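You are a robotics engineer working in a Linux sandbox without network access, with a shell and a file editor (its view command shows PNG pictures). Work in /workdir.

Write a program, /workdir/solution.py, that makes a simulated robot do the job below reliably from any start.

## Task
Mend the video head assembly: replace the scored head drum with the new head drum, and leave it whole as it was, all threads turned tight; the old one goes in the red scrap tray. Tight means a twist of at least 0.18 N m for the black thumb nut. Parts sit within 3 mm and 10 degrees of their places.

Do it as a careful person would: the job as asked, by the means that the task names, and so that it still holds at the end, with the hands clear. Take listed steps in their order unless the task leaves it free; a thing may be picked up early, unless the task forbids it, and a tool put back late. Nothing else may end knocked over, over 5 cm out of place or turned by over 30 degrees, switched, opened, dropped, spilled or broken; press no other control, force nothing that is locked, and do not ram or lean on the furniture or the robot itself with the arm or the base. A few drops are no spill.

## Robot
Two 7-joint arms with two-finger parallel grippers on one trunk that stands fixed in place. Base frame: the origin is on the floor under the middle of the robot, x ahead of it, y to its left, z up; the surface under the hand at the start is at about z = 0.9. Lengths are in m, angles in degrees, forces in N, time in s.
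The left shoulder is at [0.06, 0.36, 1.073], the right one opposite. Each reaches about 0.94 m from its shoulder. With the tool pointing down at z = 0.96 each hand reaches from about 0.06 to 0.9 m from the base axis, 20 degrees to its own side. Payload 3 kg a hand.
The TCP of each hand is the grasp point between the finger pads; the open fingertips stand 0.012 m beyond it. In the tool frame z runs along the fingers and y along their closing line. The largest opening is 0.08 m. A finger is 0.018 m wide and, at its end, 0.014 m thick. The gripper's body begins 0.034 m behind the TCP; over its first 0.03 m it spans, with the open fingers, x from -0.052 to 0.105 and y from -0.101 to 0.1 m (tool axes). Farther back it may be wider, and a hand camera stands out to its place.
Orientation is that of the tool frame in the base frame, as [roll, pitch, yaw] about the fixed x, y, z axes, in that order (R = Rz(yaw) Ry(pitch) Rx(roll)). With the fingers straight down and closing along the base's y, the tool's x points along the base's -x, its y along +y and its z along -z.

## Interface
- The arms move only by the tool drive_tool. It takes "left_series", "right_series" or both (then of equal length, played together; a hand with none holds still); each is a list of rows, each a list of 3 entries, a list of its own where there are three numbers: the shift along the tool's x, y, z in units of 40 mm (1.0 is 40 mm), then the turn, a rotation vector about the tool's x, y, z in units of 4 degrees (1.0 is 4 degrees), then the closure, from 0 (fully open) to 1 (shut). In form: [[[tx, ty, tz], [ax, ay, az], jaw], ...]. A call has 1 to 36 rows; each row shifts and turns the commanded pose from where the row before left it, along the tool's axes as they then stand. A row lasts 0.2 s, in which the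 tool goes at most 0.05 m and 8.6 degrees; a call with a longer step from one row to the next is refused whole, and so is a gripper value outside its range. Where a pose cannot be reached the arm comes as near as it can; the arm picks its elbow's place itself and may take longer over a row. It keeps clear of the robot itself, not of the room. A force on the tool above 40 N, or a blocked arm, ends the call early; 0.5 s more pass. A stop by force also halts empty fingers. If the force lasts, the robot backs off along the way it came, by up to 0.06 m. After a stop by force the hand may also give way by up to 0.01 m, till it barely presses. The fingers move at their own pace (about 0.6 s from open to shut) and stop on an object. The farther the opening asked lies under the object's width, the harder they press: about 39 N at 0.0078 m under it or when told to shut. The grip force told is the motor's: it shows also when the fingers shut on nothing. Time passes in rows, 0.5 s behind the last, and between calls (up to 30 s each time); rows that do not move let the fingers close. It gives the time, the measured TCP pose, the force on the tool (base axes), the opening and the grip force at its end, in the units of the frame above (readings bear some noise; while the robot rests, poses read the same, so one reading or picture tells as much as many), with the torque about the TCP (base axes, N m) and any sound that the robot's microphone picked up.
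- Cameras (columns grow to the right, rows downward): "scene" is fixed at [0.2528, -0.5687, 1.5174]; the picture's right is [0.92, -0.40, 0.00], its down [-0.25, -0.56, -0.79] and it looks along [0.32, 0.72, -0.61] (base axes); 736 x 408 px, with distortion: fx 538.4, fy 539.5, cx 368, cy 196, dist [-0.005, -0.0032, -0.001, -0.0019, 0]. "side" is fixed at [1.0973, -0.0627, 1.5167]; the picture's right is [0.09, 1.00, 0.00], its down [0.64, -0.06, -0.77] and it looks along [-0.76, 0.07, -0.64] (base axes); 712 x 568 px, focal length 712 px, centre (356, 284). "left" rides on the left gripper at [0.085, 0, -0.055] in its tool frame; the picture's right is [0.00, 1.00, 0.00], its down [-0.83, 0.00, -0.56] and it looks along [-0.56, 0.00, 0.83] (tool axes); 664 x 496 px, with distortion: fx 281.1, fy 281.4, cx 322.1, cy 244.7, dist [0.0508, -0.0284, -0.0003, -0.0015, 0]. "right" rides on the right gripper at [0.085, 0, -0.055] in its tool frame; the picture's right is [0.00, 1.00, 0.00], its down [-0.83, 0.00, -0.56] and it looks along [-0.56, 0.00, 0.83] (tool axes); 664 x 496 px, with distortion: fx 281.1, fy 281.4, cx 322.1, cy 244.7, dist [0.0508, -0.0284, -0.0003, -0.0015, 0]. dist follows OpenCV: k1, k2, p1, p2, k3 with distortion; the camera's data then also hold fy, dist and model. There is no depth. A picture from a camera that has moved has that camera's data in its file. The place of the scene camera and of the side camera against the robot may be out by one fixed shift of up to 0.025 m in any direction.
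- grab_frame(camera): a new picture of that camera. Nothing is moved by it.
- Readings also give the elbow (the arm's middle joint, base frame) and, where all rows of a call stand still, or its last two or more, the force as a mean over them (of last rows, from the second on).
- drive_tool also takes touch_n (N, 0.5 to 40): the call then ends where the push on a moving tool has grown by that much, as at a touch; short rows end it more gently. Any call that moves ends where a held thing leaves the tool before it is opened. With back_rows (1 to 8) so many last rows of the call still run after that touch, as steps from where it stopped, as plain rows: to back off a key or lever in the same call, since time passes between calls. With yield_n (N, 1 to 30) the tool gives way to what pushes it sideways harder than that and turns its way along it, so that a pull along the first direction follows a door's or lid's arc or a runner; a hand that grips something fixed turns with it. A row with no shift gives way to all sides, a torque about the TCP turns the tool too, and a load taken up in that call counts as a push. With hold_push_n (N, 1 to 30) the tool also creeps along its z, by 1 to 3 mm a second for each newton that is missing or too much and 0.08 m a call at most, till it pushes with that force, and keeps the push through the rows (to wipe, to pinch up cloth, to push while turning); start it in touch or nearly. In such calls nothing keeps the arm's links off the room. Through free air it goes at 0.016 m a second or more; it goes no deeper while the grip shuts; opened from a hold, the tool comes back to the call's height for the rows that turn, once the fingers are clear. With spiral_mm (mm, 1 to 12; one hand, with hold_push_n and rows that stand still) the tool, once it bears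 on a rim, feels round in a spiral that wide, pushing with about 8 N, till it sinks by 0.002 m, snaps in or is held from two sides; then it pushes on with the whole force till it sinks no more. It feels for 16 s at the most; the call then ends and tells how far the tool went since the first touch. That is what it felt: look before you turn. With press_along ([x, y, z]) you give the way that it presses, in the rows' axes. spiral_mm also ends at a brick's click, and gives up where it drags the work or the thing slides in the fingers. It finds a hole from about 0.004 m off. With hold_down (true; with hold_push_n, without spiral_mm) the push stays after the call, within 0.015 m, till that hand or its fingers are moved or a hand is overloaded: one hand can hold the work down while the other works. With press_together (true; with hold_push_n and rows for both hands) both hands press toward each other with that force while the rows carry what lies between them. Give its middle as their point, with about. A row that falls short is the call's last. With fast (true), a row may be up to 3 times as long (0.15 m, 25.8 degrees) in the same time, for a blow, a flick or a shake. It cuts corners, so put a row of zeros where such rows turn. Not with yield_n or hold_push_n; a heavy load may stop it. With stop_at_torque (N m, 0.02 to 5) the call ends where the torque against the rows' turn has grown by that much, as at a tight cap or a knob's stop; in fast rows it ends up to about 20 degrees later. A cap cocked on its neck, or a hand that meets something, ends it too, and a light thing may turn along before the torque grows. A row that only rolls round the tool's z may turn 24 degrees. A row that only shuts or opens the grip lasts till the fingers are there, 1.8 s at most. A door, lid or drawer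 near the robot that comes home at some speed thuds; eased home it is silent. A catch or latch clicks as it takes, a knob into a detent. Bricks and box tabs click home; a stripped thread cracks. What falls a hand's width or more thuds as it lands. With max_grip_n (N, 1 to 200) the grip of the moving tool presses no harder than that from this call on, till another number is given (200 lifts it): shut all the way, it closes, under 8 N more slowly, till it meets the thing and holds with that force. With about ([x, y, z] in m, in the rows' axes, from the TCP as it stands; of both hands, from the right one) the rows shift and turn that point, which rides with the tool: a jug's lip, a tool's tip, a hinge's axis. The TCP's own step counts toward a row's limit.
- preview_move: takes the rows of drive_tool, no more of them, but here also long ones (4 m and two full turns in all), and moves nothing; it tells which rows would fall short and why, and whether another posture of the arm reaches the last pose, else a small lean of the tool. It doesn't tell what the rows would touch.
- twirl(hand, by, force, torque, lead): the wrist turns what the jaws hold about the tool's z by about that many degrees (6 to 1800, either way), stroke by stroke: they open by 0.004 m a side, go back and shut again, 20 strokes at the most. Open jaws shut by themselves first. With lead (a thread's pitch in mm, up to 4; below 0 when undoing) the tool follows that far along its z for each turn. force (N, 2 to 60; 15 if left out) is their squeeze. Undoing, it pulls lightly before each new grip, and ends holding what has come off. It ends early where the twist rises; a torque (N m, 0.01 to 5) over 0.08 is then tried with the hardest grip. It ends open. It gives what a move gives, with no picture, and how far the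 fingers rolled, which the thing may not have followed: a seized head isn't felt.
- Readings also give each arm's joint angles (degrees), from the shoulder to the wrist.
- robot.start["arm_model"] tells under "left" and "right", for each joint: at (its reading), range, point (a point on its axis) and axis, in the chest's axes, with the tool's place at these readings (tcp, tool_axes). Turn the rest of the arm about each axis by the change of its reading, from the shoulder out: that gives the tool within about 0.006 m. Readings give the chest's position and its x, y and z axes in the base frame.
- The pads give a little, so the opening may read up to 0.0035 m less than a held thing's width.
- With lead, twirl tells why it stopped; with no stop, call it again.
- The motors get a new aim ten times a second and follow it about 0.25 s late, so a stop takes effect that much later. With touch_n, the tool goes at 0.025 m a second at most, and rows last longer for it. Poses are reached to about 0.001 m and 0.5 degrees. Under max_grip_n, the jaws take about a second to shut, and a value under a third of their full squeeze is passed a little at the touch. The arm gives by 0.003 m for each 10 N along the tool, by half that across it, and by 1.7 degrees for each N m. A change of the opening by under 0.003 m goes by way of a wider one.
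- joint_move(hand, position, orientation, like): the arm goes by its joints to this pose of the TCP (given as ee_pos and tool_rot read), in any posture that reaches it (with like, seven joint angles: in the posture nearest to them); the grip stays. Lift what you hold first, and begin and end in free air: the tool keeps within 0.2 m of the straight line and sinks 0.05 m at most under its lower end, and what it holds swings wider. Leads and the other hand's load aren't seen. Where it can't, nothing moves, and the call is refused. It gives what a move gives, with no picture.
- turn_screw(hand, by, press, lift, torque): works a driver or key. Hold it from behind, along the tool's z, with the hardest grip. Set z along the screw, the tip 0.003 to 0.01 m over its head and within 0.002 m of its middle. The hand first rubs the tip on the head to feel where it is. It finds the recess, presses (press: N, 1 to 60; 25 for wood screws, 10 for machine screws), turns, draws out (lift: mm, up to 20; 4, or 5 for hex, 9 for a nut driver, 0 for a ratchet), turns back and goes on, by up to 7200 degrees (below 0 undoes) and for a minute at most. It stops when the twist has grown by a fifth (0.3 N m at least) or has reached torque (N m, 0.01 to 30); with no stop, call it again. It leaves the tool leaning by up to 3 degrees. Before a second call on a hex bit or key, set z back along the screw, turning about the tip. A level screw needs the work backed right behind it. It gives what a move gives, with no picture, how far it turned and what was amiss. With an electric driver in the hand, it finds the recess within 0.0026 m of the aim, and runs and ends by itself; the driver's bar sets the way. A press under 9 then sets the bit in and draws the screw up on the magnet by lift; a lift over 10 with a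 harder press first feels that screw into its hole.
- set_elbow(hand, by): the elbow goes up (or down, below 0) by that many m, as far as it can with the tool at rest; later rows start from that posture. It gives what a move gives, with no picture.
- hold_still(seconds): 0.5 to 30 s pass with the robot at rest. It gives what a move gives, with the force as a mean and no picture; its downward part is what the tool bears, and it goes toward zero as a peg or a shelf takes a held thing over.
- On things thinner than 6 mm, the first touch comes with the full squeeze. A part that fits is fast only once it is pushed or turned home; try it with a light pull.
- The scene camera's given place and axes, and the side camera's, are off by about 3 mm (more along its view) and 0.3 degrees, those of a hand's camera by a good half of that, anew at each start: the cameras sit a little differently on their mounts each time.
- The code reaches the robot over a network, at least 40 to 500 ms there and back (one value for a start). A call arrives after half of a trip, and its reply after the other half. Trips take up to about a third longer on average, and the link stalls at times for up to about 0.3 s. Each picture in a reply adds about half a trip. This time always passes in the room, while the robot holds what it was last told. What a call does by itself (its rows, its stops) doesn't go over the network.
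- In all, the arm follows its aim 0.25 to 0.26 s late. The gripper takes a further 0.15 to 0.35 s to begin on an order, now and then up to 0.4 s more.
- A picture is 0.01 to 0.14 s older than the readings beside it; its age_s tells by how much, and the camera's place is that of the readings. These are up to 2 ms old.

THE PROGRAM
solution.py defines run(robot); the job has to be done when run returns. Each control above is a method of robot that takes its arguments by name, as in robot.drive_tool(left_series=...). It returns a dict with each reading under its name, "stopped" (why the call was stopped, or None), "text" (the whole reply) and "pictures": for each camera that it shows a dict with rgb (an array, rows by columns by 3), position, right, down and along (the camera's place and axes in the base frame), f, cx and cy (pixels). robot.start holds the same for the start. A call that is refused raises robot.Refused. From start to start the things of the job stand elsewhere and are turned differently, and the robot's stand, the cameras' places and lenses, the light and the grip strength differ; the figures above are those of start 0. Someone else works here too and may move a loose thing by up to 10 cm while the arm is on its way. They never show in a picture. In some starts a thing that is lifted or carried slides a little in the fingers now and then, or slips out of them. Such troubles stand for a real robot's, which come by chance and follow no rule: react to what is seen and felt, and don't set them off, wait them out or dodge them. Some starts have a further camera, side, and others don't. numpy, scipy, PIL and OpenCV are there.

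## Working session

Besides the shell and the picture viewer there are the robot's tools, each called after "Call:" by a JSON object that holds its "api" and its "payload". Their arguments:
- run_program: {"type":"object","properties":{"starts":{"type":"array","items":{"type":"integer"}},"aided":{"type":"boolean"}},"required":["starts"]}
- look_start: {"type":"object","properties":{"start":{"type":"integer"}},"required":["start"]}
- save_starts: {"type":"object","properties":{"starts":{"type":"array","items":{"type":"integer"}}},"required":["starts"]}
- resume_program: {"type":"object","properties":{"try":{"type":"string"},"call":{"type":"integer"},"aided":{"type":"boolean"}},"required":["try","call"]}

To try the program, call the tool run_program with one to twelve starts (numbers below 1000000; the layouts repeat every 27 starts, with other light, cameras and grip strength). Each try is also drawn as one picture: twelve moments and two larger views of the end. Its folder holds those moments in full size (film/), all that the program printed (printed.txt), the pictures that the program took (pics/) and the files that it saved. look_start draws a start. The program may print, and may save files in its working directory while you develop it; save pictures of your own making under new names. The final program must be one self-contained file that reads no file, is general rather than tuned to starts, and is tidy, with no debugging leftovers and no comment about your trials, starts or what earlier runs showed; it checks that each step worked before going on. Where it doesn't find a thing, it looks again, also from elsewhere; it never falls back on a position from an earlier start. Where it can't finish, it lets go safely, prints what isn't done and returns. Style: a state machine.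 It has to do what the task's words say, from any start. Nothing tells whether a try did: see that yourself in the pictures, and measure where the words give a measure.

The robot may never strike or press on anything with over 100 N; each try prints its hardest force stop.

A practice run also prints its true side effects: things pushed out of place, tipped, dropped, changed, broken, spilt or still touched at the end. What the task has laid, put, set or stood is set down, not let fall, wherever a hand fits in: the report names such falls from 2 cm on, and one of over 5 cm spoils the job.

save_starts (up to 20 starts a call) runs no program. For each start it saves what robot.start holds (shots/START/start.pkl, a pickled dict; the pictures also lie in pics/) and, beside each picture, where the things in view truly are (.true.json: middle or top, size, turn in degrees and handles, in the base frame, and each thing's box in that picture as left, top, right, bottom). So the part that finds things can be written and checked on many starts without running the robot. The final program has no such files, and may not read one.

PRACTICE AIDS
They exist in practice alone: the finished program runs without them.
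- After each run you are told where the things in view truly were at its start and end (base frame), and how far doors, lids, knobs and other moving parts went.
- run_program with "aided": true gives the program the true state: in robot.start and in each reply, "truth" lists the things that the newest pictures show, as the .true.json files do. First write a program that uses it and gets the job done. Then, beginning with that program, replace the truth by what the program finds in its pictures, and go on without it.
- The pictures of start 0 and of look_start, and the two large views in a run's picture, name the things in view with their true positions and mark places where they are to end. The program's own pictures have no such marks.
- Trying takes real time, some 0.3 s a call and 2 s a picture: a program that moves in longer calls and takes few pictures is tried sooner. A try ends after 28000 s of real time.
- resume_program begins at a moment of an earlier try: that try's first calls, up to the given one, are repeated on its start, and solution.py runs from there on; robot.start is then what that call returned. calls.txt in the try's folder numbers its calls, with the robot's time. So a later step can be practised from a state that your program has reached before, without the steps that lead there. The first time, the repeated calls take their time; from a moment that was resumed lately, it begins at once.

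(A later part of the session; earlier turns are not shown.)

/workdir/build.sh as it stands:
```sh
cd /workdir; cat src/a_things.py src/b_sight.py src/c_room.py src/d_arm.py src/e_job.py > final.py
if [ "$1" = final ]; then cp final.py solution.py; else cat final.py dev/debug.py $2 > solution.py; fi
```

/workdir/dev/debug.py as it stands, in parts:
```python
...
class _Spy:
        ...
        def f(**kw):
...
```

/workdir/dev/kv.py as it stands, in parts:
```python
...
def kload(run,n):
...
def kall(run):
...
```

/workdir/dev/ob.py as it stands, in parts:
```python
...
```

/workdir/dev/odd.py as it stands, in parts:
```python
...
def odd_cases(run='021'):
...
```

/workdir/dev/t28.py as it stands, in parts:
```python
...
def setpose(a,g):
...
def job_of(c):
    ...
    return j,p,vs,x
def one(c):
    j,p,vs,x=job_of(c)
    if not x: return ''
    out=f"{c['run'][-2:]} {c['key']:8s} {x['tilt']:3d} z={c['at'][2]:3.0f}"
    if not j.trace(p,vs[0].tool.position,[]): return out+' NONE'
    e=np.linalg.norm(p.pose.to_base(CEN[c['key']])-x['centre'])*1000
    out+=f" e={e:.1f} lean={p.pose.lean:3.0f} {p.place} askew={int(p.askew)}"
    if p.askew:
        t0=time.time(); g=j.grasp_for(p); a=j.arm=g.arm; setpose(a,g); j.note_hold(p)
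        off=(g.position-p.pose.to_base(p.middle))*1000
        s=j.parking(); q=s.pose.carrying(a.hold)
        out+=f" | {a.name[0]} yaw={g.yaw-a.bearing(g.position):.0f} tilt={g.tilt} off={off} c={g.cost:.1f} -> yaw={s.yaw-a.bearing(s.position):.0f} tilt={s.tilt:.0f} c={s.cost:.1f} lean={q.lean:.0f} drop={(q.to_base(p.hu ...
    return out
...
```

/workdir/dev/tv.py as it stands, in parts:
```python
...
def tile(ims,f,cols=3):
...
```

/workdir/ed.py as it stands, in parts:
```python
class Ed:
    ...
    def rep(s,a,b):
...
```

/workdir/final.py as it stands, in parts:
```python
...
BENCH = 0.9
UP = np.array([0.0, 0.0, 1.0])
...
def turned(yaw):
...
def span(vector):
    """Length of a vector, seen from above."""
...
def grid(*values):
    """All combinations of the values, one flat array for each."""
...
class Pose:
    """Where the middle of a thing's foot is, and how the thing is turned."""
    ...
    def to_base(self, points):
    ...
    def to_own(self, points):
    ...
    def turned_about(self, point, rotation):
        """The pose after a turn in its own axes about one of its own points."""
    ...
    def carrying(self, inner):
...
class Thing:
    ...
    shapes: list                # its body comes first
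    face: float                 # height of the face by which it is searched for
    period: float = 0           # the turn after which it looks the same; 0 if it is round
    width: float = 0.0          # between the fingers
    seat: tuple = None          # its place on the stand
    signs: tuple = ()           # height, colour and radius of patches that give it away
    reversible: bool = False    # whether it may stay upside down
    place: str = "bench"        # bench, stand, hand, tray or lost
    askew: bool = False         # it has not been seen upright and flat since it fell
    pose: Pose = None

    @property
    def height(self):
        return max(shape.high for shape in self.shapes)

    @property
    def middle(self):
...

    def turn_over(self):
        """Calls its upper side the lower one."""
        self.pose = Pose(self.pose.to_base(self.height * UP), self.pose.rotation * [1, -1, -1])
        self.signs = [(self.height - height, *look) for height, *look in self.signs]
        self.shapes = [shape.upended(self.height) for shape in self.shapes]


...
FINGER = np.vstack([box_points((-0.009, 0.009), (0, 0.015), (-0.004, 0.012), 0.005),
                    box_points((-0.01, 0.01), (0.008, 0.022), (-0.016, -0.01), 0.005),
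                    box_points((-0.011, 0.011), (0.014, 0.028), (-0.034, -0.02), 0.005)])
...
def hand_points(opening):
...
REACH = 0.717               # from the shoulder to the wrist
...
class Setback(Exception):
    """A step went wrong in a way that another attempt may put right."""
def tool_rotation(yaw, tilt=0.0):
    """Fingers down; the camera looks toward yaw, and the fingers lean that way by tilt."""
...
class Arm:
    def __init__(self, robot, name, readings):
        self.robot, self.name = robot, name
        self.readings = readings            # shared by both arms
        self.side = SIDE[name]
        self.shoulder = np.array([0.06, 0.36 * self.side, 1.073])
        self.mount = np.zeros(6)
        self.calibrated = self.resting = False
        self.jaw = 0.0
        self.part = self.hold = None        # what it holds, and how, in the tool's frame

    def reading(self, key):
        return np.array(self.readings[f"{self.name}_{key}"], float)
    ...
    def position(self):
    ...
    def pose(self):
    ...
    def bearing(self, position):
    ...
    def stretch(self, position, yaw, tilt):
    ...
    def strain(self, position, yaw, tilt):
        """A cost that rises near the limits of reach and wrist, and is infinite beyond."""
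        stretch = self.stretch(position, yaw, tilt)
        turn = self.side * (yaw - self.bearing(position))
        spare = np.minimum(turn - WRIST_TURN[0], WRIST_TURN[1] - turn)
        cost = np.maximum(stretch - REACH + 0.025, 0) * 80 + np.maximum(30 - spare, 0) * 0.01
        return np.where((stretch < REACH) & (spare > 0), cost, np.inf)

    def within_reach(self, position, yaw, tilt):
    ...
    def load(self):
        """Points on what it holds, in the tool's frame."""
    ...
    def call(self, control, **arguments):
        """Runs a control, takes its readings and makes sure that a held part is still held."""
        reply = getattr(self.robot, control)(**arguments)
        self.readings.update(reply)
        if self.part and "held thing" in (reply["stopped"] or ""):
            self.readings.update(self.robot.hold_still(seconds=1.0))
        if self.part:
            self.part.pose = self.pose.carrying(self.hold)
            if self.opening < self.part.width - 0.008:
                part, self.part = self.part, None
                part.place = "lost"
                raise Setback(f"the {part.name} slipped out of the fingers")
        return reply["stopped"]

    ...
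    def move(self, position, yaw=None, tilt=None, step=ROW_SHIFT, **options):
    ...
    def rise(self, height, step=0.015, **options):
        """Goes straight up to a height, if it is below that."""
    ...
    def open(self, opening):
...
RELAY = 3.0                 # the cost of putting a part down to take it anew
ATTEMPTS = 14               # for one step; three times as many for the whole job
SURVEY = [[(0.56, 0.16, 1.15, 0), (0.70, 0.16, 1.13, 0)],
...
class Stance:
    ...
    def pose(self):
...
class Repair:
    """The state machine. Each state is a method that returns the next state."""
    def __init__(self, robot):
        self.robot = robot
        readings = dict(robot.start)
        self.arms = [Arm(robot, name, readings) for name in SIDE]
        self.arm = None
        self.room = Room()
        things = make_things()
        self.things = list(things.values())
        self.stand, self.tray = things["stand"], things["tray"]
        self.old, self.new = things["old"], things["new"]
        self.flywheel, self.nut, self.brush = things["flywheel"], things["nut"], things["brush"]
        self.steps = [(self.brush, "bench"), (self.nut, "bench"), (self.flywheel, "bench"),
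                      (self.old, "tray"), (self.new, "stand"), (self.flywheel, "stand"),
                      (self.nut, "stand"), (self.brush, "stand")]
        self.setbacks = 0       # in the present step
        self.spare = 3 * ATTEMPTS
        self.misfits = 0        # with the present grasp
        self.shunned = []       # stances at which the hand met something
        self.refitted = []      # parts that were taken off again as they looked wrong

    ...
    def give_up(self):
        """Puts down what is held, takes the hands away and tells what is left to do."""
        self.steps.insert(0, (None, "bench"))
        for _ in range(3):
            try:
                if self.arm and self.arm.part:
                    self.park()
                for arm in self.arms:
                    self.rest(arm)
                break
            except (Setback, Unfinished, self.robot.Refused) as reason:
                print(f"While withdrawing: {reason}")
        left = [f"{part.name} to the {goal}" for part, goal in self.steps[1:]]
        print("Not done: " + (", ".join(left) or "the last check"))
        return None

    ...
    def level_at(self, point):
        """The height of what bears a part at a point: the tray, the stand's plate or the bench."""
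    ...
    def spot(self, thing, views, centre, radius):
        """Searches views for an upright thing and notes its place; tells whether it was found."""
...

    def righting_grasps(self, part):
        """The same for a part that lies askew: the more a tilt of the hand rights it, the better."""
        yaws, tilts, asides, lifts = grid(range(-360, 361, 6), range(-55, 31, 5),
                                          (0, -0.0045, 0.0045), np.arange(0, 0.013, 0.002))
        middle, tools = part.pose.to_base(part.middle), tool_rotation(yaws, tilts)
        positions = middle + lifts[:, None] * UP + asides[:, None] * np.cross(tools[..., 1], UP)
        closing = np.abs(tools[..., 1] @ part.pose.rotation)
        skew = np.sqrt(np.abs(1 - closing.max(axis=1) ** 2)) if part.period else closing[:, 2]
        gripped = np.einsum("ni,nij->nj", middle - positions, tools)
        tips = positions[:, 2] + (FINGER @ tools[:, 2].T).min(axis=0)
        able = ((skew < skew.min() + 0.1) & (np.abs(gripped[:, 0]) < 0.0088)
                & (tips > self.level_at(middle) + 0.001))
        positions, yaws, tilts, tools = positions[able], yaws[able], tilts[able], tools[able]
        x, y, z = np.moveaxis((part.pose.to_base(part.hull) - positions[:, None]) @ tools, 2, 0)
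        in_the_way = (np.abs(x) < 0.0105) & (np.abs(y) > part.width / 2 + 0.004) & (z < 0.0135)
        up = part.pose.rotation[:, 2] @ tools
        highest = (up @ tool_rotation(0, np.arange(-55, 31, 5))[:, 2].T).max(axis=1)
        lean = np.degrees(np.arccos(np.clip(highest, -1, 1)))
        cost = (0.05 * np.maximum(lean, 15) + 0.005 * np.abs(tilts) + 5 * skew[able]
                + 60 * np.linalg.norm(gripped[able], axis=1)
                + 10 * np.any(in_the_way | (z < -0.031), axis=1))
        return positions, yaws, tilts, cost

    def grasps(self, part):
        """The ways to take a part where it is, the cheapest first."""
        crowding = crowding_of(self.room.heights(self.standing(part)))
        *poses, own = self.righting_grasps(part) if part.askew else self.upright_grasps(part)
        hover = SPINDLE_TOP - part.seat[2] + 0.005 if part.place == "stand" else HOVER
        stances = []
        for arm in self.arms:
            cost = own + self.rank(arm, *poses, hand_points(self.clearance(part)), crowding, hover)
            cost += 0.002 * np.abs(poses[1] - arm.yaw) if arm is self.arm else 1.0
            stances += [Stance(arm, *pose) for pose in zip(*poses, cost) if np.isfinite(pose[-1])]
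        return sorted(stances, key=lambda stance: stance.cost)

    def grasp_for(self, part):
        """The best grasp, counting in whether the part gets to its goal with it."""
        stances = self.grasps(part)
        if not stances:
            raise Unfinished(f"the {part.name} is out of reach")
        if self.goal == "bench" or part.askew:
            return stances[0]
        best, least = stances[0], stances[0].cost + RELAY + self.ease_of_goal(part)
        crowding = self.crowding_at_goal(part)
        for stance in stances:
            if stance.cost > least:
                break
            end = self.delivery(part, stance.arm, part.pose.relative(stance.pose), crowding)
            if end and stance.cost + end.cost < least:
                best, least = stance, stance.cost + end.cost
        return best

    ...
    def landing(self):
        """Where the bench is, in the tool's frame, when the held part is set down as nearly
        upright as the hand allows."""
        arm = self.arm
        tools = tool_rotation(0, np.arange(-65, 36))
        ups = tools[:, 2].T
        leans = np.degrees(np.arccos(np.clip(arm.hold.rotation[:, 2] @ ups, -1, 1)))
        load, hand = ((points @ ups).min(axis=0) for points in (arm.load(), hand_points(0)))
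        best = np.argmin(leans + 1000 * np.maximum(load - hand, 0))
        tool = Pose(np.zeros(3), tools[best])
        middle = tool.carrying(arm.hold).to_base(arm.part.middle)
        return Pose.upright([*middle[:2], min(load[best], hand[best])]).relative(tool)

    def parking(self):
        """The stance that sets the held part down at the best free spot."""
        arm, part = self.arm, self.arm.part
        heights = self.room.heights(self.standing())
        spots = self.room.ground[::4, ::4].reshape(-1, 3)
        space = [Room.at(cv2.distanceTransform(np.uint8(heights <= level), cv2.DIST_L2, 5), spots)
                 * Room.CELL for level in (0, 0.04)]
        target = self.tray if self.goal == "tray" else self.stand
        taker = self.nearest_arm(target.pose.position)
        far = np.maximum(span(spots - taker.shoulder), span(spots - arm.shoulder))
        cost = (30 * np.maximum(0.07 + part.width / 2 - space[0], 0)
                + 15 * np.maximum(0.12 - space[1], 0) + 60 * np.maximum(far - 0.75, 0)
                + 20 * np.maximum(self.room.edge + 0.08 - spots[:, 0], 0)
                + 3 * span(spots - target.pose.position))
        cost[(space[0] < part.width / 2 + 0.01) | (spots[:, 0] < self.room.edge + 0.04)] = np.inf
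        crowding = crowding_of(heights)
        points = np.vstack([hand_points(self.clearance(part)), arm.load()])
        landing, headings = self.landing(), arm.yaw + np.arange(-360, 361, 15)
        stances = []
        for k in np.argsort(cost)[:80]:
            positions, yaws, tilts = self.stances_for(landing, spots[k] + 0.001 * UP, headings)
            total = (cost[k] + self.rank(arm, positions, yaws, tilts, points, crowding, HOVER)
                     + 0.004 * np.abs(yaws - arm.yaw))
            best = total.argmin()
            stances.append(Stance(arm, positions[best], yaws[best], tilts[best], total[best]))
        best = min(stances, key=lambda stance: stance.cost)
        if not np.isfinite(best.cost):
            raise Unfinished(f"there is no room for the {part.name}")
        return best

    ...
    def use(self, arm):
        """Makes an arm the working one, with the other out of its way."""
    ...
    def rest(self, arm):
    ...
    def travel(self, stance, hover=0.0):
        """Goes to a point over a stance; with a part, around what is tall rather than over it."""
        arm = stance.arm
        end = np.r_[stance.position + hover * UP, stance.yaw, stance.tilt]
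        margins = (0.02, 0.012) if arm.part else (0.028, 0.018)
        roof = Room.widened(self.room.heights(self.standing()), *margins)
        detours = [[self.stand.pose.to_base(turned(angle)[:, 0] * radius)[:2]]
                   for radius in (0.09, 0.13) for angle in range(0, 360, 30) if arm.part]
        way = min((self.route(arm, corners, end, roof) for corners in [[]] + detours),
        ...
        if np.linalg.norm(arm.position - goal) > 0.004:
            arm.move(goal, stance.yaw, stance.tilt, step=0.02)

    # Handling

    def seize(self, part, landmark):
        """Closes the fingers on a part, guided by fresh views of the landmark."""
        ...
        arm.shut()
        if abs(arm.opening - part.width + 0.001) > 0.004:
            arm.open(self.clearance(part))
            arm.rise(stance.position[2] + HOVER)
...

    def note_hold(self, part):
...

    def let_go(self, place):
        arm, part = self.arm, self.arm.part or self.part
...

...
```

```bash
cd /workdir && python3 - <<'E'
import pickle,glob,numpy as np
np.set_printoptions(precision=3,suppress=True,linewidth=200)
s=pickle.load(open(sorted(glob.glob('shots/*/start.pkl'))[0],'rb'))
for h in ('left',):
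    m=s['arm_model'][h]
    for k in m: print(k,m[k])
E
grep -h "out of reach" runs/021*/log.txt runs/022_start4[02]/log.txt | cut -c1-250 | sed 's/F=.*out of reach, approached as far as the arm can//' | head -14
python3 - <<'E'
exec(open('/workdir/dev/kv.py').read())
for run,ns in (('022_start44',None),('022_start39',None)):
    for n in kall(run)[8:60:4]:
        v=kload(run,n); a=Arm(None,v.hand,v.r)
        print(n,v.hand,a.position*1000,round(a.yaw),round(a.tilt),np.array(v.r[v.hand+'_joint angles']),np.array(v.r[v.hand+'_elbow'])*1000,round(float(a.stretch(a.position,a.yaw,a.tilt)),3))
E
```

```text
at [11.91, 4.73, 4.99, 93.16, -0.41, 82.13, 16.94]
range [[-164.0, 164.0], [-99.0, 99.0], [-164.0, 164.0], [6.0, 174.0], [-164.0, 164.0], [-33.0, 179.0], [-209.0, 119.0]]
point [[0.06, 0.36, 0.0], [0.06, 0.36, 0.0], [0.0855, 0.3546, 0.3149], [0.1641, 0.3307, 0.3082], [0.539, 0.2172, 0.3373], [0.539, 0.2172, 0.3373], [0.6232, 0.1915, 0.2303]]
axis [[0.0, 0.0, -1.0], [0.2064, 0.9785, 0.0], [-0.0806, 0.017, -0.9966], [0.2904, 0.9569, -0.0072], [-0.9476, 0.2886, 0.1369], [0.2914, 0.9566, 0.0], [0.0, 0.0, 1.0]]
slides [False, False, False, False, False, False, False]
tcp [0.6232, 0.1915, 0.1303]
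tool_axes [[-1.0, -0.0001, 0.0], [-0.0001, 1.0, 0.0], [0.0, 0.0, -1.0]]
  159 t=471.6 drive left_=33 p=[0.1821, 0.1629, 0.964] r=[179.9, -0.4, 148.8] : row 24 (row 24: joint 2, 4 at its end (1 is at the shoulder); short by 0.016 m and 0
  160 t=472.7 drive left_=10 p=[0.1792, 0.1621, 0.9641] r=[180.0, -0.5, 148.8] : row 1 (row 1: joint 2, 4 at its end (1 is at the shoulder); short by 0.016 m and 0.0
  119 t=378.9 drive right=36 p=[0.22, 0.2267, 1.0372] r=[180.0, -0.1, -129.7] : row 29 (row 29: the arm would meet the other arm; short by 0.005 m and 1.0 degrees)
  120 t=379.6 drive right=3 p=[0.2204, 0.2272, 1.0371] r=[-179.8, -0.1, -129.7] : row 1 (row 1: the arm would meet the other arm; short by 0.019 m and 4.0 degrees)
  121 t=380.4 drive right=11 p=[0.2204, 0.2272, 1.0372] r=[-179.8, -0.1, -129.7] : row 1 (row 1: the arm would meet the other arm; short by 0.018 m and 4.0 degrees)
  120 t=387.8 drive left_=36 p=[0.4398, -0.3221, 1.0394] r=[-179.9, -0.6, -162.2] : row 27 (row 27: the arm would meet the other arm; short by 0.01 m and 1.0 degrees)
  121 t=388.7 drive left_=36 p=[0.4428, -0.3276, 1.0395] r=[-179.5, -0.6, -162.3] : row 1 (row 1: the arm is stretched; short by 0.033 m and 0.0 degrees)
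  122 t=389.4 drive left_=23 p=[0.4428, -0.3277, 1.0394] r=[-179.5, -0.6, -162.3] : row 1 (row 1: the arm is stretched; short by 0.02 m and 2.0 degrees)
  123 t=390.2 drive left_=36 p=[0.4428, -0.3277, 1.0394] r=[-179.5, -0.6, -162.3] : row 1 (row 1: the arm is stretched; short by 0.02 m and 2.0 degrees)
  124 t=391.0 drive left_=33 p=[0.4428, -0.3277, 1.0394] r=[-179.5, -0.6, -162.3] : row 1 (row 1: the arm is stretched; short by 0.02 m and 1.0 degrees)
  !! grasp_for: Unfinished the thumb nut is out of reach
  !! pick_up: Unfinished the thumb nut is out of reach
  !! grasp_for: Unfinished the brush arm is out of reach
  !! pick_up: Unfinished the brush arm is out of reach
27 left [ 666.2   35.2 1060.4] -118 -1 [  7.2  27.7  26.8  84.7 -13.4  70.5 -82.5] [ 265.7  296.7 1319.5] 0.63
35 left [ 741.9   25.5 1067.2] -26 0 [19.3 45.1 12.7 52.6 -9.  83.2  3.3] [ 320.7  248.2 1240.3] 0.701
26 left [ 718.8  219.1 1061.5] -102 0 [ -4.2  23.7  19.6  89.   -8.2  68.4 -85.4] [ 258.9  345.7 1328.9] 0.617
34 left [ 642.6  234.9 1051.3] -12 0 [ 10.4   9.3   1.8 109.6  -0.4  61.3   0. ] [ 190.4  334.2 1369.5] 0.541
58 left [ 673.2  296.  1060.6] 84 0 [ 15.3  12.5 -10.1 104.    2.3  63.7  88.6] [ 204.6  336.7 1367.2] 0.563
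101 left [ 658.8  294.  1061.4] -96 0 [-11.8  10.2  19.2 107.5  -4.1  62.7 -87.4] [ 196.8  357.7 1370.5] 0.55
128 left [ 704.4  311.1 1059.1] -4 0 [-9.8 18.2 16.  96.8 -5.2 65.6  3.6] [ 236.7  364.1 1350.9] 0.59
151 left [ 705.3  310.6 1061.2] 86 0 [-4.9 18.  10.6 96.2 -3.7 66.2 92.3] [ 234.4  359.1 1346.7] 0.592
192 left [ 705.1  309.6 1060.4] -94 0 [-34.3  24.   45.7  95.7 -18.6  68.3 -78.1] [ 241.2  415.  1338.4] 0.592
215 left [ 705.3  312.3 1058.8] -4 0 [-27.4  21.5  36.6  96.2 -13.5  66.9   8.6] [ 241.8  396.3 1342.4] 0.592
241 left [ 704.2  311.5 1059.5] 86 0 [-21.4  19.8  29.4  96.6 -10.3  66.3  96.8] [ 239.2  387.3 1346.7] 0.591
275 left [ 703.6  310.3 1060. ] -94 0 [-49.3  34.9  67.4  95.3 -33.9  72.9 -69.4] [ 253.3  465.5 1314.8] 0.59
298 left [ 704.8  311.9 1059.7] -4 0 [-39.2  26.1  51.6  95.8 -21.5  68.7  13.8] [ 242.7  426.4 1332.4] 0.591
```

```bash
cd /workdir && sed -n 44,52p runs/022_start44/calls.txt | cut -c1-150; cat > solution.py <<'E'
import numpy as np
def run(robot):
    s=robot.start
    def show(t,r): print(t,r.get('time_s'),r['left_ee_pos'],r['left_tool_rot'],r['left_joint angles'],r['left_elbow'],r['left_gripper_width'],r.get('stopped'),[l[:200] for l in r.get('text','').split('\n') if 'reach' in l])
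    show('start',s)
    p=list(s['left_ee_pos'])
    try:
        r=robot.joint_move(hand='left',position=[0.55,0.2,1.2],orientation=[180,0,180],like=[12,5,5,93,0,82,17]); show('jm',r); print(r['text'][:600])
    except robot.Refused as e: print('refused',e)
E
```

```text
44 104.8 s drive_tool
45 107.4 s drive_tool
46 110.4 s drive_tool
47 112.2 s drive_tool
48 113.4 s drive_tool
49 114.3 s drive_tool
50 115.2 s drive_tool
51 116.1 s drive_tool
52 117.0 s drive_tool
```

Call:
{"api": "resume_program", "payload": {"try": "022_start44", "call": 48, "aided": true}}

```text
start 44: the program ran to its end; ended at 120 s after 1 calls; force stops 0; side effects: none; picture: runs/023_start44/film.png
truly, at the start (base frame, m): video head stand middle [0.75, -0.036, 0.946], turned -102.0 degrees; new head drum middle [0.723, 0.133, 0.908], turned 171.0 degrees; brass flywheel disc middle [0.749, -0.039, 0.972], turned -102.0 degrees; black thumb nut middle [0.749, -0.039, 0.985], turned -102.0 degrees; orange brush arm middle [0.755, -0.011, 0.991], turned -102.0 degrees; scored head drum middle [0.749, -0.039, 0.958], turned -102.0 degrees; red scrap tray top [0.658, -0.213, 0.904], turned -99.0 degrees; rechargeable cell middle [0.863, 0.24, 0.93], turned -90.0 degrees; rechargeable cell middle [0.863, 0.19, 0.93], turned -90.0 degrees; rechargeable cell middle [0.863, 0.29, 0.93], turned -90.0 degrees; rechargeable cell middle [0.897, 0.24, 0.93], turned -90.0 degrees; red scrap tray middle [0.658, -0.213, 0.912], turned -99.0 degrees; cell block middle [0.88, 0.24, 0.912], turned -90.0 degrees; rechargeable cell middle [0.897, 0.29, 0.93], turned -90.0 degrees; camera battery middle [0.87, 0.38, 0.936], turned -90.0 degrees; cell tester test key middle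 [0.867, 0.09, 0.921], slid to -0.0 (shut 0.0, open 0.002)
truly, at the end (base frame, m): video head stand middle [0.75, -0.036, 0.946], turned -101.0 degrees; new head drum middle [0.723, 0.133, 0.908], turned 171.0 degrees; brass flywheel disc middle [0.749, -0.039, 0.972], turned -101.0 degrees; black thumb nut middle [0.749, -0.039, 0.985], turned -101.0 degrees; orange brush arm middle [0.71, -0.009, 0.928], turned -105.0 degrees; scored head drum middle [0.749, -0.039, 0.958], turned -101.0 degrees; red scrap tray top [0.658, -0.213, 0.904], turned -99.0 degrees; lens cloth middle [0.673, -0.372, 0.9]; red scrap tray middle [0.658, -0.213, 0.912], turned -99.0 degrees; rechargeable cell middle [0.863, 0.19, 0.93], turned -90.0 degrees; rechargeable cell middle [0.863, 0.24, 0.93], turned -90.0 degrees; rechargeable cell middle [0.863, 0.29, 0.93], turned -90.0 degrees; cell tester test key middle [0.867, 0.09, 0.921], slid to -0.0 (shut 0.0, open 0.002); cell block middle [0.88, 0.24, 0.912], turned -90.0 degrees; rechargeable cell middle [0.897, 0.24, 0.93], turned -90.0 degrees; tape drawer middle [0.729, -0.4, 0.775], slid to 0.0 (shut 0.0, open 0.36)
truly, parts that move: cell tester test key slides from 0 (shut) to 2 (open) mm: -0 at the start, -0 to -0 on the way, -0 at the end; media drawer slides from 0 (shut) to 360 (open) mm: 0 at the start, 0 to 0 on the way, 0 at the end; tape drawer slides from 0 (shut) to 360 (open) mm: 0 at the start, 0 to 0 on the way, 0 at the end
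start 115.3 [0.6281, 0.0639, 0.9781] [179.8, 28.9, -0.2] [-4.8, 47.8, 43.8, 71.9, -14.6, 95.5, -143.2] [0.3376, 0.3272, 1.2433] 0.0002 None []
jm 120.0 [0.5505, 0.1998, 1.1993] [-180.0, -0.1, -179.9] [16.1, -8.4, 1.8, 109.3, 0.3, 79.2, 18.0] [0.0928, 0.3482, 1.4001] 0.0002 None []
time_s: 120.0
left_ee_pos: [0.5505, 0.1998, 1.1993]
left_tool_rot: [-180.0, -0.1, -179.9]
left_wrist_force: [0.9, 0.7, -0.1]
left_ft_torque: [-0.02, -0.02, 0.0]
left_gripper_width: 0.0002
left_grip_force: 23.4
left_joint angles: [16.1, -8.4, 1.8, 109.3, 0.3, 79.2, 18.0]
left_elbow: [0.0928, 0.3482, 1.4001]
right_ee_pos: [0.4219, -0.4791, 1.0889]
right_tool_rot: [180.0, 0.0, -180.0]
right_wrist_force: [-0.2, -0.2, -0.3]
right_ft_torque: [0.02, 0.03, -0.01]
right_gripper_width: 0.0801
right_grip_force: 0.1
right_joint angles: [-9.6, -30.8, -7.8, 146.0, -4.4, 64.6, -14.4]
right_elbow: [-0.034, -0
```

```bash
cd /workdir && cat final.py > solution.py && cat >> solution.py <<'E'

def run(robot):
    np.set_printoptions(precision=3,suppress=True,linewidth=200)
    j=Repair(robot); a=j.arms[0]; j.use(a)
    def show(t): print(t,a.position,round(a.yaw),round(a.tilt),a.reading('joint angles').round(),'SHORT' if 'out of reach' in a.readings.get('text','') else '')
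    home=a.reading('joint angles').tolist()
    for x,y,yaw,tilt in [(0.738,0.028,-210,-50),(0.62,0.11,-210,-55),(0.6,0.3,-180,-55),(0.738,0.028,-210,-40),(0.6,0.3,-90,-55),(0.5,0.2,-200,-45),(0.62,0.11,-150,-65)]:
        a.move(np.array([x,y,1.07]),-26,0)
        a.move(np.array([x,y,1.03]),yaw,tilt); a.move(np.array([x,y,1.02]),yaw,tilt); show('at')
        a.move(np.array([0.63,0.064,1.05]),-180,29); show('   then')
        if abs(a.reading('joint angles')[4])>100:
            a.rise(1.15); show('   risen')
            try: a.call('joint_move',hand='left',position=[0.55,0.2,1.2],orientation=[180,0,180],like=home); show('   jm')
            except robot.Refused as e: print('refused',e)
E
```

```text
(no output)
```

Call:
{"api": "run_program", "payload": {"starts": [44], "aided": true}}

```text
start 44: the program ran to its end; ended at 99 s after 29 calls; force stops 0; side effects: none; picture: runs/024_start44/film.png
truly, at the start (base frame, m): video head stand middle [0.75, -0.036, 0.946], turned -102.0 degrees; new head drum middle [0.723, 0.133, 0.908], turned 171.0 degrees; brass flywheel disc middle [0.749, -0.039, 0.972], turned -102.0 degrees; black thumb nut middle [0.749, -0.039, 0.985], turned -102.0 degrees; orange brush arm middle [0.755, -0.011, 0.991], turned -102.0 degrees; scored head drum middle [0.749, -0.039, 0.958], turned -102.0 degrees; red scrap tray top [0.658, -0.213, 0.904], turned -99.0 degrees; rechargeable cell middle [0.863, 0.24, 0.93], turned -90.0 degrees; rechargeable cell middle [0.863, 0.19, 0.93], turned -90.0 degrees; rechargeable cell middle [0.863, 0.29, 0.93], turned -90.0 degrees; rechargeable cell middle [0.897, 0.24, 0.93], turned -90.0 degrees; red scrap tray middle [0.658, -0.213, 0.912], turned -99.0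 degrees; cell block middle [0.88, 0.24, 0.912], turned -90.0 degrees; rechargeable cell middle [0.897, 0.29, 0.93], turned -90.0 degrees; camera battery middle [0.87, 0.38, 0.936], turned -90.0 degrees; cell tester test key middle [0.867, 0.09, 0.921], slid to -0.0 (shut 0.0, open 0.002)
truly, at the end (base frame, m): video head stand middle [0.75, -0.036, 0.946], turned -102.0 degrees; new head drum middle [0.723, 0.133, 0.908], turned 171.0 degrees; brass flywheel disc middle [0.749, -0.039, 0.972], turned -102.0 degrees; black thumb nut middle [0.749, -0.039, 0.985], turned -102.0 degrees; orange brush arm middle [0.755, -0.011, 0.991], turned -102.0 degrees; scored head drum middle [0.749, -0.039, 0.958], turned -102.0 degrees; red scrap tray top [0.658, -0.213, 0.904], turned -99.0 degrees; cell tester test key middle [0.867, 0.09, 0.921], slid to -0.0 (shut 0.0, open 0.002); rechargeable cell middle [0.863, 0.19, 0.93], turned -90.0 degrees; lens cap middle [0.9, -0.07, 0.984], turned 0.0 degrees; cell tester middle [0.9, 0.09, 0.918], turned -90.0 degrees; red scrap tray middle [0.658, -0.213, 0.912], turned -99.0 degrees; rechargeable cell middle [0.863, 0.24, 0.93], turned -90.0 degrees; camera lens middle [0.9, -0.07, 0.937], turned 0.0 degrees; lens cloth middle [0.673, -0.372, 0.9]; media drawer middle [0.729, 0.23, 0.775], slid to 0.0 (shut 0.0, open 0.36)
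truly, parts that move: cell tester test key slides from 0 (shut) to 2 (open) mm: -0 at the start, -0 to -0 on the way, -0 at the end; media drawer slides from 0 (shut) to 360 (open) mm: 0 at the start, 0 to 0 on the way, 0 at the end
at [0.735 0.03  1.061] -59 -9 [ 24.  58.  10.  30. -13. 101. -30.] SHORT
   then [0.629 0.064 1.05 ] -180 29 [   1.   43.   36.   64.   -8.  104. -146.] 
at [0.621 0.109 1.02 ] -210 -55 [ -31.   17.   52.  116. -162.    1.  -34.] 
   then [0.629 0.064 1.051] -180 29 [ -11.   54.   63.   64.  -26.  107. -135.] 
at [0.601 0.299 1.02 ] -180 -55 [ -91.  -22.   92.  153.  -22.  -32. -143.] 
   then [0.629 0.065 1.051] -180 29 [  -3.   45.   45.   64.  -13.  104. -143.] 
at [0.738 0.029 1.02 ] -210 -40 [   6.   28.   20.  105.  -20.    9. -170.] 
   then [0.63  0.065 1.05 ] -180 29 [  12.   40.   19.   64.    2.  104. -151.] 
at [0.599 0.301 1.02 ] -90 -55 [ 13.  15.  10. 113. -51.  85. -46.] 
   then [0.629 0.064 1.051] -180 29 [   9.   40.   23.   64.   -0.  103. -150.] 
at [0.5   0.199 1.02 ] -200 -45 [ -29.  -16.   35.  159.  -57.  -21. -129.] 
   then [0.629 0.064 1.05 ] -180 29 [  26.   38.   -5.   64.   14.  105. -158.] 
at [0.62 0.11 1.02] -150 -65 [ 54.  11. -20. 124. -85.  52. -52.] 
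   then [0.63  0.063 1.05 ] -180 29 [  28.   39.   -6.   63.   14.  105. -158.]
```

```bash
cd /workdir && cat ed.py && cp -r src src_v2 && python3 - <<'E'
from ed import Ed
with Ed('src/a_things.py') as e:
    e.rep('''    def turn_over(self):''','''    def disarray(self, up):
        """A cost for letting it go with this direction of its own upward: the work that is left
        once it has come to rest on the nearest face, and the doubt which face that will be."""
        x, y, z = np.moveaxis(up, -1, 0)
        up = np.stack([x, np.abs(y), z] if self.period else [0 * x, np.hypot(x, y), z], axis=-1)
        faces, work = np.array([UP, [0, 1, 0], [1, 0, 0], -UP]), np.array([0, 3, 5, 6])
        angles = np.degrees(np.arccos(np.clip(up @ faces.T, -1, 1)))
        return np.min(work + 0.05 * angles + 0.2 * np.maximum(angles - 30, 0), axis=-1)

    def turn_over(self):''')
    e.rep('''    askew: bool = False         # it has not been seen upright and flat since it fell''','''    askew: bool = False         # it has fallen, and must be set straight on the open bench''')
with Ed('src/d_arm.py') as e:
    e.rep('''        cost = np.maximum(stretch - REACH + 0.025, 0) * 80 + np.maximum(30 - spare, 0) * 0.01
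        return np.where((stretch < REACH) & (spare > 0), cost, np.inf)
''','''        outward = tilt * np.cos(np.radians(turn))       # far that way the wrist turns over
        cost = (np.maximum(stretch - REACH + 0.025, 0) * 80 + np.maximum(30 - spare, 0) * 0.01
                + np.maximum(outward - 30, 0) * 0.1)
        return np.where((stretch < REACH) & (spare > 0) & (outward < 45), cost, np.inf)
''')
    e.rep('''        self.part = self.hold = None        # what it holds, and how, in the tool's frame
''','''        self.part = self.hold = None        # what it holds, and how, in the tool's frame
        self.girth = 0.0                    # the width of that between the fingers
''')
    e.rep("if self.opening < self.part.width - 0.008:","if self.opening < self.girth - 0.008:")
with Ed('src/e_job.py') as e:
    e.between('    def righting_grasps(self, part):','    def grasps(self, part):','''    def righting_grasps(self, part):
        """The same for a part that lies askew: the better a tilt of the hand rights it, the
        cheaper. The fingers may take it off its middle, and even by its corners."""
        yaws, tilts = grid(range(0, 360, 6), range(-55, 31, 5))
        middle, tools = part.pose.to_base(part.middle), tool_rotation(yaws, tilts)
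        offsets = np.column_stack(grid((0, -0.004, 0.004, -0.008, 0.008, -0.0105, 0.0105), [0],
                                       np.arange(0, 0.013, 0.002)))
        hull = (part.pose.to_base(part.hull) - middle) @ tools
        x, y, z = np.moveaxis(hull[:, None] + offsets[:, None], -1, 0)
        under_finger = (np.abs(x) < 0.0105) & (np.abs(y) > part.width / 2 + 0.006) & (z < 0.0135)
        under_palm = (np.abs(x) < 0.027) & (z < -0.031)
        tips = middle[2] + (FINGER @ tools[:, 2].T).min(axis=0)[:, None] - tools[:, 2] @ offsets.T
        awkward = (60 * np.linalg.norm(offsets, axis=1) + 10 * np.any(under_finger | under_palm, -1)
                   + np.where(tips > self.level_at(middle) + 0.001, 0, np.inf))
        positions = middle - np.einsum("nij,nj->ni", tools, offsets[awkward.argmin(axis=1)])
        closing = np.abs(tools[..., 1] @ part.pose.rotation)
        skew = np.arccos(np.minimum(1, closing.max(axis=1) if part.period
                                    else np.maximum(span(closing), closing[:, 2])))
        ups = tool_rotation(0, np.arange(-55, 31, 5))[:, 2] @ tools.transpose(0, 2, 1)
        cost = (awkward.min(axis=1) + 8 * skew + 0.005 * np.abs(tilts)
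                + np.maximum(part.disarray(ups @ part.pose.rotation).min(axis=1), 0.75))
        return (np.vstack([positions] * 2), np.r_[yaws, yaws - 360], np.tile(tilts, 2),
                np.tile(cost, 2))

''')
    e.rep('''        if self.goal == "bench" or part.askew:
            return stances[0]
''','''        if self.goal == "bench" or part.askew:
            return stances[0]
        if part.place == "bench" and stances[0].cost > HEMMED_IN:
            part.askew = True
            return self.grasp_for(part)
''')
    e.rep('''ATTEMPTS = 14 ''','''HEMMED_IN = 10.0            # the cost of a grasp at which the part is first fetched out
ATTEMPTS = 14 ''')
    e.rep('''        leans = np.degrees(np.arccos(np.clip(arm.hold.rotation[:, 2] @ ups, -1, 1)))
        load, hand = ((points @ ups).min(axis=0) for points in (arm.load(), hand_points(0)))
        best = np.argmin(leans + 1000 * np.maximum(load - hand, 0))
''','''        load, hand = ((points @ ups).min(axis=0) for points in (arm.load(), hand_points(0)))
        best = np.argmin(arm.part.disarray(ups.T @ arm.hold.rotation) + 50 * np.maximum(load - hand, 0))
''')
    e.rep('''        """The stance that sets the held part down at the best free spot."""
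        arm, part = self.arm, self.arm.part
''','''        """The stance that sets the held part down at the best free spot; turned aside if it is
        to be taken in another way."""
        arm, part = self.arm, self.arm.part
        turn = 60 * (self.goal != "bench" or self.setbacks > 4)
''')
    e.rep('''                     + 0.004 * np.abs(yaws - arm.yaw))
''','''                     + (0.012 if turn else 0.004) * np.abs(np.abs(yaws - arm.yaw) - turn))
''')
    e.rep('''            arm.move(goal, stance.yaw, stance.tilt, step=0.02)
''','''            arm.move(goal, stance.yaw, stance.tilt, step=0.02)
        if hover and np.linalg.norm(arm.position - goal) > 0.01:
            self.shunned.append(stance)
            raise Setback(f"the {arm.name} hand does not get there")
''')
    e.rep('''        if abs(arm.opening - part.width + 0.001) > 0.004:
''','''        x, y, z = arm.pose.to_own(part.pose.to_base(part.hull)).T
        between = y[(np.abs(x) < 0.0105) & (z < 0.012)]
        widths = [part.width] + ([np.ptp(between)] if part.askew and len(between) else [])
        if not min(widths) - 0.005 < arm.opening < max(widths) + 0.003:
''')
    e.rep('''        self.misfits = 0

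    def approach_by_sight''','''        arm.girth, self.misfits = min(arm.opening, part.width), 0

    def approach_by_sight''')
    e.between('''        for _ in range(3):
            try:
                if self.arm and self.arm.part:''','''            except (Setback, Unfinished, self.robot.Refused) as reason:''','''        for release in (self.park, self.park, self.lay_down, self.lay_down):
            try:
                if self.arm and self.arm.part:
                    release()
                for arm in self.arms:
                    self.rest(arm)
                break
''')
    e.rep('''    def let_go(self, place):''','''    def lay_down(self):
        """Lowers the held part on to whatever is under it, and lets go."""
        self.arm.move(np.r_[self.arm.position[:2], BENCH], step=0.005, touch_n=4)
        self.let_go("bench")

    def let_go(self, place):''')
E
sh build.sh; python3 - <<'E'
exec(open('/workdir/final.py').read())
print(tool_rotation(0,20)[:,2])
E
time python3 dev/t28.py
```

```text
class Ed:
    def __init__(s,p): s.p=p; s.s=open(p).read()
    def __enter__(s): return s
    def __exit__(s,t,*a):
        if t is None: open(s.p,'w').write(s.s)
    def rep(s,a,b):
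        assert s.s.count(a)==1,(s.s.count(a),a); s.s=s.s.replace(a,b)
    def between(s,a,b,new):
        assert s.s.count(a)==1,(s.s.count(a),a); i=s.s.index(a); j=s.s.index(b,i); s.s=s.s[:i]+new+s.s[j:]
[ 0.34202014  0.         -0.93969262]
11 brush     90 z= 10 e=1.1 lean= 96 bench askew=1 | l yaw=31 tilt=10 off=[-9.3  0.   6.5] c=4.6 -> yaw=39 tilt=16 c=0.6 lean=90 drop=1 t=4
12 brush    180 z= 10 e=0.2 lean=180 bench askew=1 | l yaw=-47 tilt=25 off=[ 0.5 -0.9  7.1] c=6.9 -> yaw=-54 tilt=-49 c=0.6 lean=106 drop=2 t=3
13 brush      0 z= 93 e=2.5 lean=  0 stand askew=0
13 brush     90 z= 10 e=0.9 lean= 90 bench askew=1 | l yaw=-23 tilt=-30 off=[-6.8  6.1  5.2] c=2.8 -> yaw=-31 tilt=30 c=0.5 lean=30 drop=11 t=2
14 brush    180 z= 10 e=0.4 lean=180 bench askew=1 | r yaw=-32 tilt=25 off=[ 1.1 -0.1  7.1] c=6.3 -> yaw=95 tilt=-49 c=1.2 lean=106 drop=2 t=2
15 brush     90 z= 33 e=1.3 lean= 89 bench askew=1 | l yaw=-116 tilt=-35 off=[-0.1 -0.1  7.2] c=15.7 -> yaw=-124 tilt=29 c=0.7 lean=26 drop=1 t=4
16 brush      7 z= 14 e=1.3 lean=  5 bench askew=1 | l yaw=-64 tilt=10 off=[0.  0.7 3.9] c=20.6 -> yaw=-72 tilt=5 c=0.5 lean=2 drop=1 t=2
19 brush      0 z= 93 e=2.0 lean=  0 stand askew=0
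19 brush     90 z= 10 e=1.0 lean= 91 bench askew=1 | l yaw=37 tilt=-45 off=[-7.3 -1.5  7.4] c=2.0 -> yaw=23 tilt=28 c=0.8 lean=18 drop=8 t=2
20 brush    161 z= 20 e=0.8 lean=161 bench askew=1 | l yaw=-169 tilt=0 off=[0. 0. 2.] c=7.0 -> yaw=-170 tilt=-18 c=1.0 lean=178 drop=3 t=2
11 flywheel 180 z=  6 e=0.1 lean=  0 bench askew=0
12 flywheel 153 z= 15 e=1.6 lean= 27 bench askew=1 | l yaw=-163 tilt=0 off=[0. 0. 0.] c=2.3 -> yaw=-159 tilt=-26 c=0.7 lean=2 drop=9 t=1
14 flywheel   0 z= 72 e=0.6 lean=  0 stand askew=0
15 flywheel  45 z= 19 e=3.9 lean= 42 bench askew=1 | l yaw=-45 tilt=10 off=[0. 0. 0.] c=17.2 -> yaw=-58 tilt=-31 c=0.7 lean=7 drop=8 t=2
16 flywheel  52 z= 86 e=1.0 lean= 49 bench askew=1 | l yaw=-71 tilt=-10 off=[0. 0. 0.] c=1.1 -> yaw=-86 tilt=28 c=0.5 lean=11 drop=6 t=1
17 flywheel  90 z= 21 e=0.4 lean= 89 bench askew=1 | r yaw=-33 tilt=20 off=[0. 0. 0.] c=1.8 -> yaw=-45 tilt=-49 c=1.4 lean=20 drop=3 t=4
18 flywheel 180 z=  6 e=0.7 lean=  0 bench askew=0
19 flywheel  42 z= 84 e=1.3 lean= 39 bench askew=1 | l yaw=-38 tilt=0 off=[0. 0. 0.] c=0.8 -> yaw=-53 tilt=28 c=1.8 lean=11 drop=6 t=1
20 flywheel  90 z= 39 e=0.9 lean= 88 bench askew=1 | l yaw=-57 tilt=25 off=[0. 0. 0.] c=10.7 -> yaw=-79 tilt=-49 c=0.9 lean=14 drop=5 t=2
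11 new        0 z=100 e=1.0 lean=  0 bench askew=1 | l yaw=-42 tilt=0 off=[0. 0. 0.] c=0.9 -> yaw=-57 tilt=-0 c=0.7 lean=0 drop=5 t=1
13 new      163 z= 15 e=1.2 lean=164 bench askew=1 | l yaw=11 tilt=15 off=[0. 0. 0.] c=3.7 -> yaw=-5 tilt=-59 c=0.9 lean=90 drop=1 t=3
14 new      148 z= 21 e=0.9 lean=148 bench askew=1 | l yaw=-136 tilt=0 off=[0. 0. 0.] c=5.6 -> yaw=-116 tilt=-59 c=1.9 lean=90 drop=1 t=2
15 new       26 z= 19 e=1.2 lean= 28 bench askew=1 | l yaw=84 tilt=0 off=[0. 0. 0.] c=26.0 -> yaw=71 tilt=24 c=0.8 lean=16 drop=1 t=2
16 new       90 z= 28 e=0.5 lean= 89 bench askew=1 | l yaw=-148 tilt=-25 off=[0. 0. 0.] c=5.9 -> yaw=-152 tilt=-24 c=0.6 lean=90 drop=1 t=1
17 new       24 z= 19 e=0.8 lean= 25 bench askew=1 | l yaw=-77 tilt=15 off=[0. 0. 0.] c=2.7 -> yaw=-79 tilt=-7 c=0.8 lean=7 drop=3 t=2
19 new      180 z=  8 e=0.9 lean=180 bench askew=1 | l yaw=17 tilt=20 off=[-2.7  0.6  7.5] c=5.3 -> yaw=37 tilt=-65 c=1.9 lean=95 drop=2 t=2
12 nut      180 z=  7 e=1.0 lean=180 bench askew=1 | l yaw=-93 tilt=25 off=[ 0.2  0.6 10.8] c=4.8 -> yaw=-106 tilt=-51 c=0.8 lean=104 drop=1 t=2
13 nut      180 z=  7 e=1.3 lean=180 bench askew=1 | l yaw=-97 tilt=25 off=[ 0.2  0.5 10.8] c=4.8 -> yaw=-112 tilt=-51 c=0.8 lean=104 drop=1 t=1
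14 nut      180 z=  7 e=1.1 lean=180 bench askew=1 | r yaw=-26 tilt=25 off=[-0.6 -0.1 10.8] c=4.3 -> yaw=91 tilt=-51 c=1.1 lean=104 drop=1 t=1
15 nut      180 z= 25 e=0.7 lean=180 bench askew=1 | r yaw=110 tilt=-45 off=[ 0.   0.  11.3] c=31.3 -> yaw=70 tilt=29 c=1.4 lean=106 drop=1 t=1
16 nut      117 z= 76 e=0.8 lean=119 bench askew=1 | l yaw=-66 tilt=30 off=[0. 0. 0.] c=4.3 -> yaw=-96 tilt=-60 c=0.7 lean=30 drop=16 t=1
17 nut        0 z= 25 e=0.4 lean=  0 bench askew=1 | r yaw=109 tilt=-35 off=[-1.   0.9  8.8] c=2.1 -> yaw=111 tilt=-35 c=0.7 lean=0 drop=1 t=1
18 nut      180 z= 25 e=3.7 lean=149 bench askew=1 | l yaw=71 tilt=-55 off=[3.2 2.8 7.9] c=24.8 -> yaw=34 tilt=35 c=1.0 lean=121 drop=12 t=1
19 nut      180 z=  7 e=0.8 lean=180 bench askew=1 | r yaw=75 tilt=-25 off=[-0.2  0.6 10.8] c=11.9 -> yaw=35 tilt=35 c=0.8 lean=120 drop=10 t=2
20 nut      164 z= 10 e=1.6 lean=132 bench askew=1 | l yaw=-87 tilt=5 off=[0.2 0.5 6. ] c=7.7 -> yaw=-101 tilt=-39 c=0.8 lean=90 drop=1 t=2
11 old      180 z=  8 e=0.2 lean=  0 bench askew=0
14 old       12 z= 13 e=1.3 lean= 13 bench askew=1 | r yaw=-84 tilt=20 off=[-0.8  1.1  3.8] c=2.0 -> yaw=-79 tilt=28 c=1.8 lean=5 drop=2 t=2
15 old      180 z=  8 e=0.5 lean=  0 bench askew=0
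16 old       90 z= 78 e=307.6 lean= 29 bench askew=1 | r yaw=-70 tilt=10 off=[0. 0. 0.] c=46.1 -> yaw=-79 tilt=28 c=1.1 lean=13 drop=2 t=1
17 old       42 z= 42 e=0.4 lean= 42 bench askew=1 | r yaw=-65 tilt=30 off=[0. 0. 0.] c=2.3 -> yaw=-79 tilt=-11 c=1.2 lean=4 drop=5 t=2
18 old       29 z= 20 e=1.3 lean= 30 bench askew=1 | l yaw=-38 tilt=10 off=[0. 0. 0.] c=1.9 -> yaw=-33 tilt=28 c=1.6 lean=12 drop=2 t=3
19 old        0 z= 58 e=0.4 lean=  0 stand askew=0
19 old        0 z=100 e=0.9 lean=  0 bench askew=1 | l yaw=-31 tilt=0 off=[0. 0. 0.] c=0.9 -> yaw=-47 tilt=-0 c=2.0 lean=0 drop=5 t=4
20 old       48 z= 84 e=162.0 lean= 89 bench askew=1 | r yaw=178 tilt=20 off=[0. 0. 0.] c=2.3 -> yaw=131 tilt=-51 c=3.7 lean=18 drop=2 t=2
real	7m35.339s
user	13m37.144s
sys	0m59.100s
```

```bash
cd /workdir && cat > dev/t29.py <<'E'
# synthetic: the brush or nut lying in each way on the open bench; follow the righting rounds
exec(open('dev/t28.py').read().split("def one(c)")[0])
c=[c for c in odd_cases() if c['key']=='brush' and c['run'].endswith('12')][0]
j,p,vs,x=job_of(c); j.room.free[:]=True
def rest(p):
    # settle on the nearest face
    u=p.pose.rotation[2]; mid=p.pose.to_base(p.middle)
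    if p.period: k=np.abs(u).argmax(); f=np.eye(3)[k]*np.sign(u[k])
    else: f=np.array([0,0,np.sign(u[2])]) if abs(u[2])>0.707 else np.r_[u[:2],0]/span(u)
    R=Rotation.align_vectors([UP],[p.pose.rotation@f])[0].as_matrix()@p.pose.rotation
    q=Pose(mid-R@p.middle,R); q.position[2]-=q.to_base(p.hull)[:,2].min()-BENCH; p.pose=q; return f
rng=np.random.default_rng(1)
for key,rolls in (('brush',[('x',90),('x',-90),('x',180),('y',-90)]),('nut',[('x',180),('x',90)]),('new',[('x',180)])):
  if len(sys.argv)>1 and key not in sys.argv: continue
  p=getattr(j,key)
  for ax,an in rolls:
    for yaw in range(10,360,60):
        p.pose=Pose(np.array([0.68,0.25,0.91]),turned(yaw)@Rotation.from_euler(ax,an,degrees=True).as_matrix()); rest(p)
        out=f'{key} {ax}{an} {yaw:3d}:'; j.steps=[(p,'bench')]
        for r in range(6):
            j.setbacks=r+1; p.place='bench'; p.askew=True
            true=p.pose; p.pose=true.turned_about(p.middle,Rotation.from_rotvec(rng.normal(0,0.015,3)).as_matrix())
            g=j.grasp_for(p); a=j.arm=g.arm; setpose(a,g); a.readings[a.name+'_gripper_width']=p.width; j.note_hold(p)
            s=j.parking(); p.pose=s.pose.carrying(a.hold); a.part=None; lean=p.pose.lean; f=rest(p)
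            out+=f" {a.name[0]}{g.yaw-a.bearing(g.position):.0f}/{g.tilt}>{s.tilt:.0f} c{g.cost:.1f} l{lean:.0f} {np.round(f).astype(int)}".replace('  ',' ')
            if f[2]>0.9: break
        p.place='stand'; p.askew=False; print(out,flush=True)
E
time python3 dev/t29.py brush
```

```text
brush x90  10: l23/-35>-35 c3.9 l90 [0 1 0] l-72/-40>28 c2.1 l21 [0 0 1]
brush x90  70: l-98/0>-0 c3.5 l90 [0 1 0] l-188/5>-56 c2.8 l29 [0 0 1]
brush x90 130: l-128/20>-49 c1.8 l20 [0 0 1]
brush x90 190: l-68/25>-49 c1.8 l17 [0 0 1]
brush x90 250: l-8/25>-49 c2.3 l15 [0 0 1]
brush x90 310: l52/15>-49 c2.1 l26 [0 0 1]
brush x-90  10: l-68/25>-49 c1.7 l18 [0 0 1]
brush x-90  70: l-14/25>-49 c2.1 l17 [0 0 1]
brush x-90 130: l52/15>-49 c2.0 l24 [0 0 1]
brush x-90 190: l23/-35>-35 c4.2 l88 [ 0 -1 0] l-72/-40>28 c2.2 l22 [0 0 1]
brush x-90 250: l-98/0>-1 c3.5 l90 [ 0 -1 0] l-188/5>-55 c2.5 l30 [0 0 1]
brush x-90 310: l-128/20>-49 c1.9 l21 [0 0 1]
brush x180  10: l-68/30>-49 c4.5 l101 [ 0 -1 0] l-74/25>-49 c1.8 l17 [0 0 1]
brush x180  70: l-14/25>-50 c5.0 l104 [ 0 -1 0] l-33/20>-49 c1.5 l21 [0 0 1]
brush x180 130: l-128/30>-53 c4.5 l97 [0 1 0] l-114/20>-49 c1.8 l20 [0 0 1]
brush x180 190: l-68/30>-53 c4.3 l97 [0 1 0] l-74/20>-49 c1.7 l21 [0 0 1]
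brush x180 250: l-14/30>-53 c4.8 l96 [0 1 0] l-50/25>-49 c1.7 l17 [0 0 1]
brush x180 310: l-128/30>-49 c4.7 l101 [ 0 -1 0] l-114/20>-49 c1.8 l21 [0 0 1]
brush y-90  10: r135/-45>32 c4.7 l16 [0 0 1]
brush y-90  70: r118/-45>29 c6.7 l88 [0 1 0] r7/25>-49 c2.0 l17 [0 0 1]
brush y-90 130: l53/-45>29 c5.8 l92 [ 0 -1 0] l-48/-30>31 c3.2 l29 [0 0 1]
brush y-90 190: l21/-40>33 c4.0 l18 [0 0 1]
brush y-90 250: l81/-50>28 c1.9 l12 [0 0 1]
brush y-90 310: l51/-45>29 c4.7 l89 [0 1 0] l-41/25>-49 c1.8 l18 [0 0 1]
real	0m40.958s
user	0m25.614s
sys	0m15.449s
```

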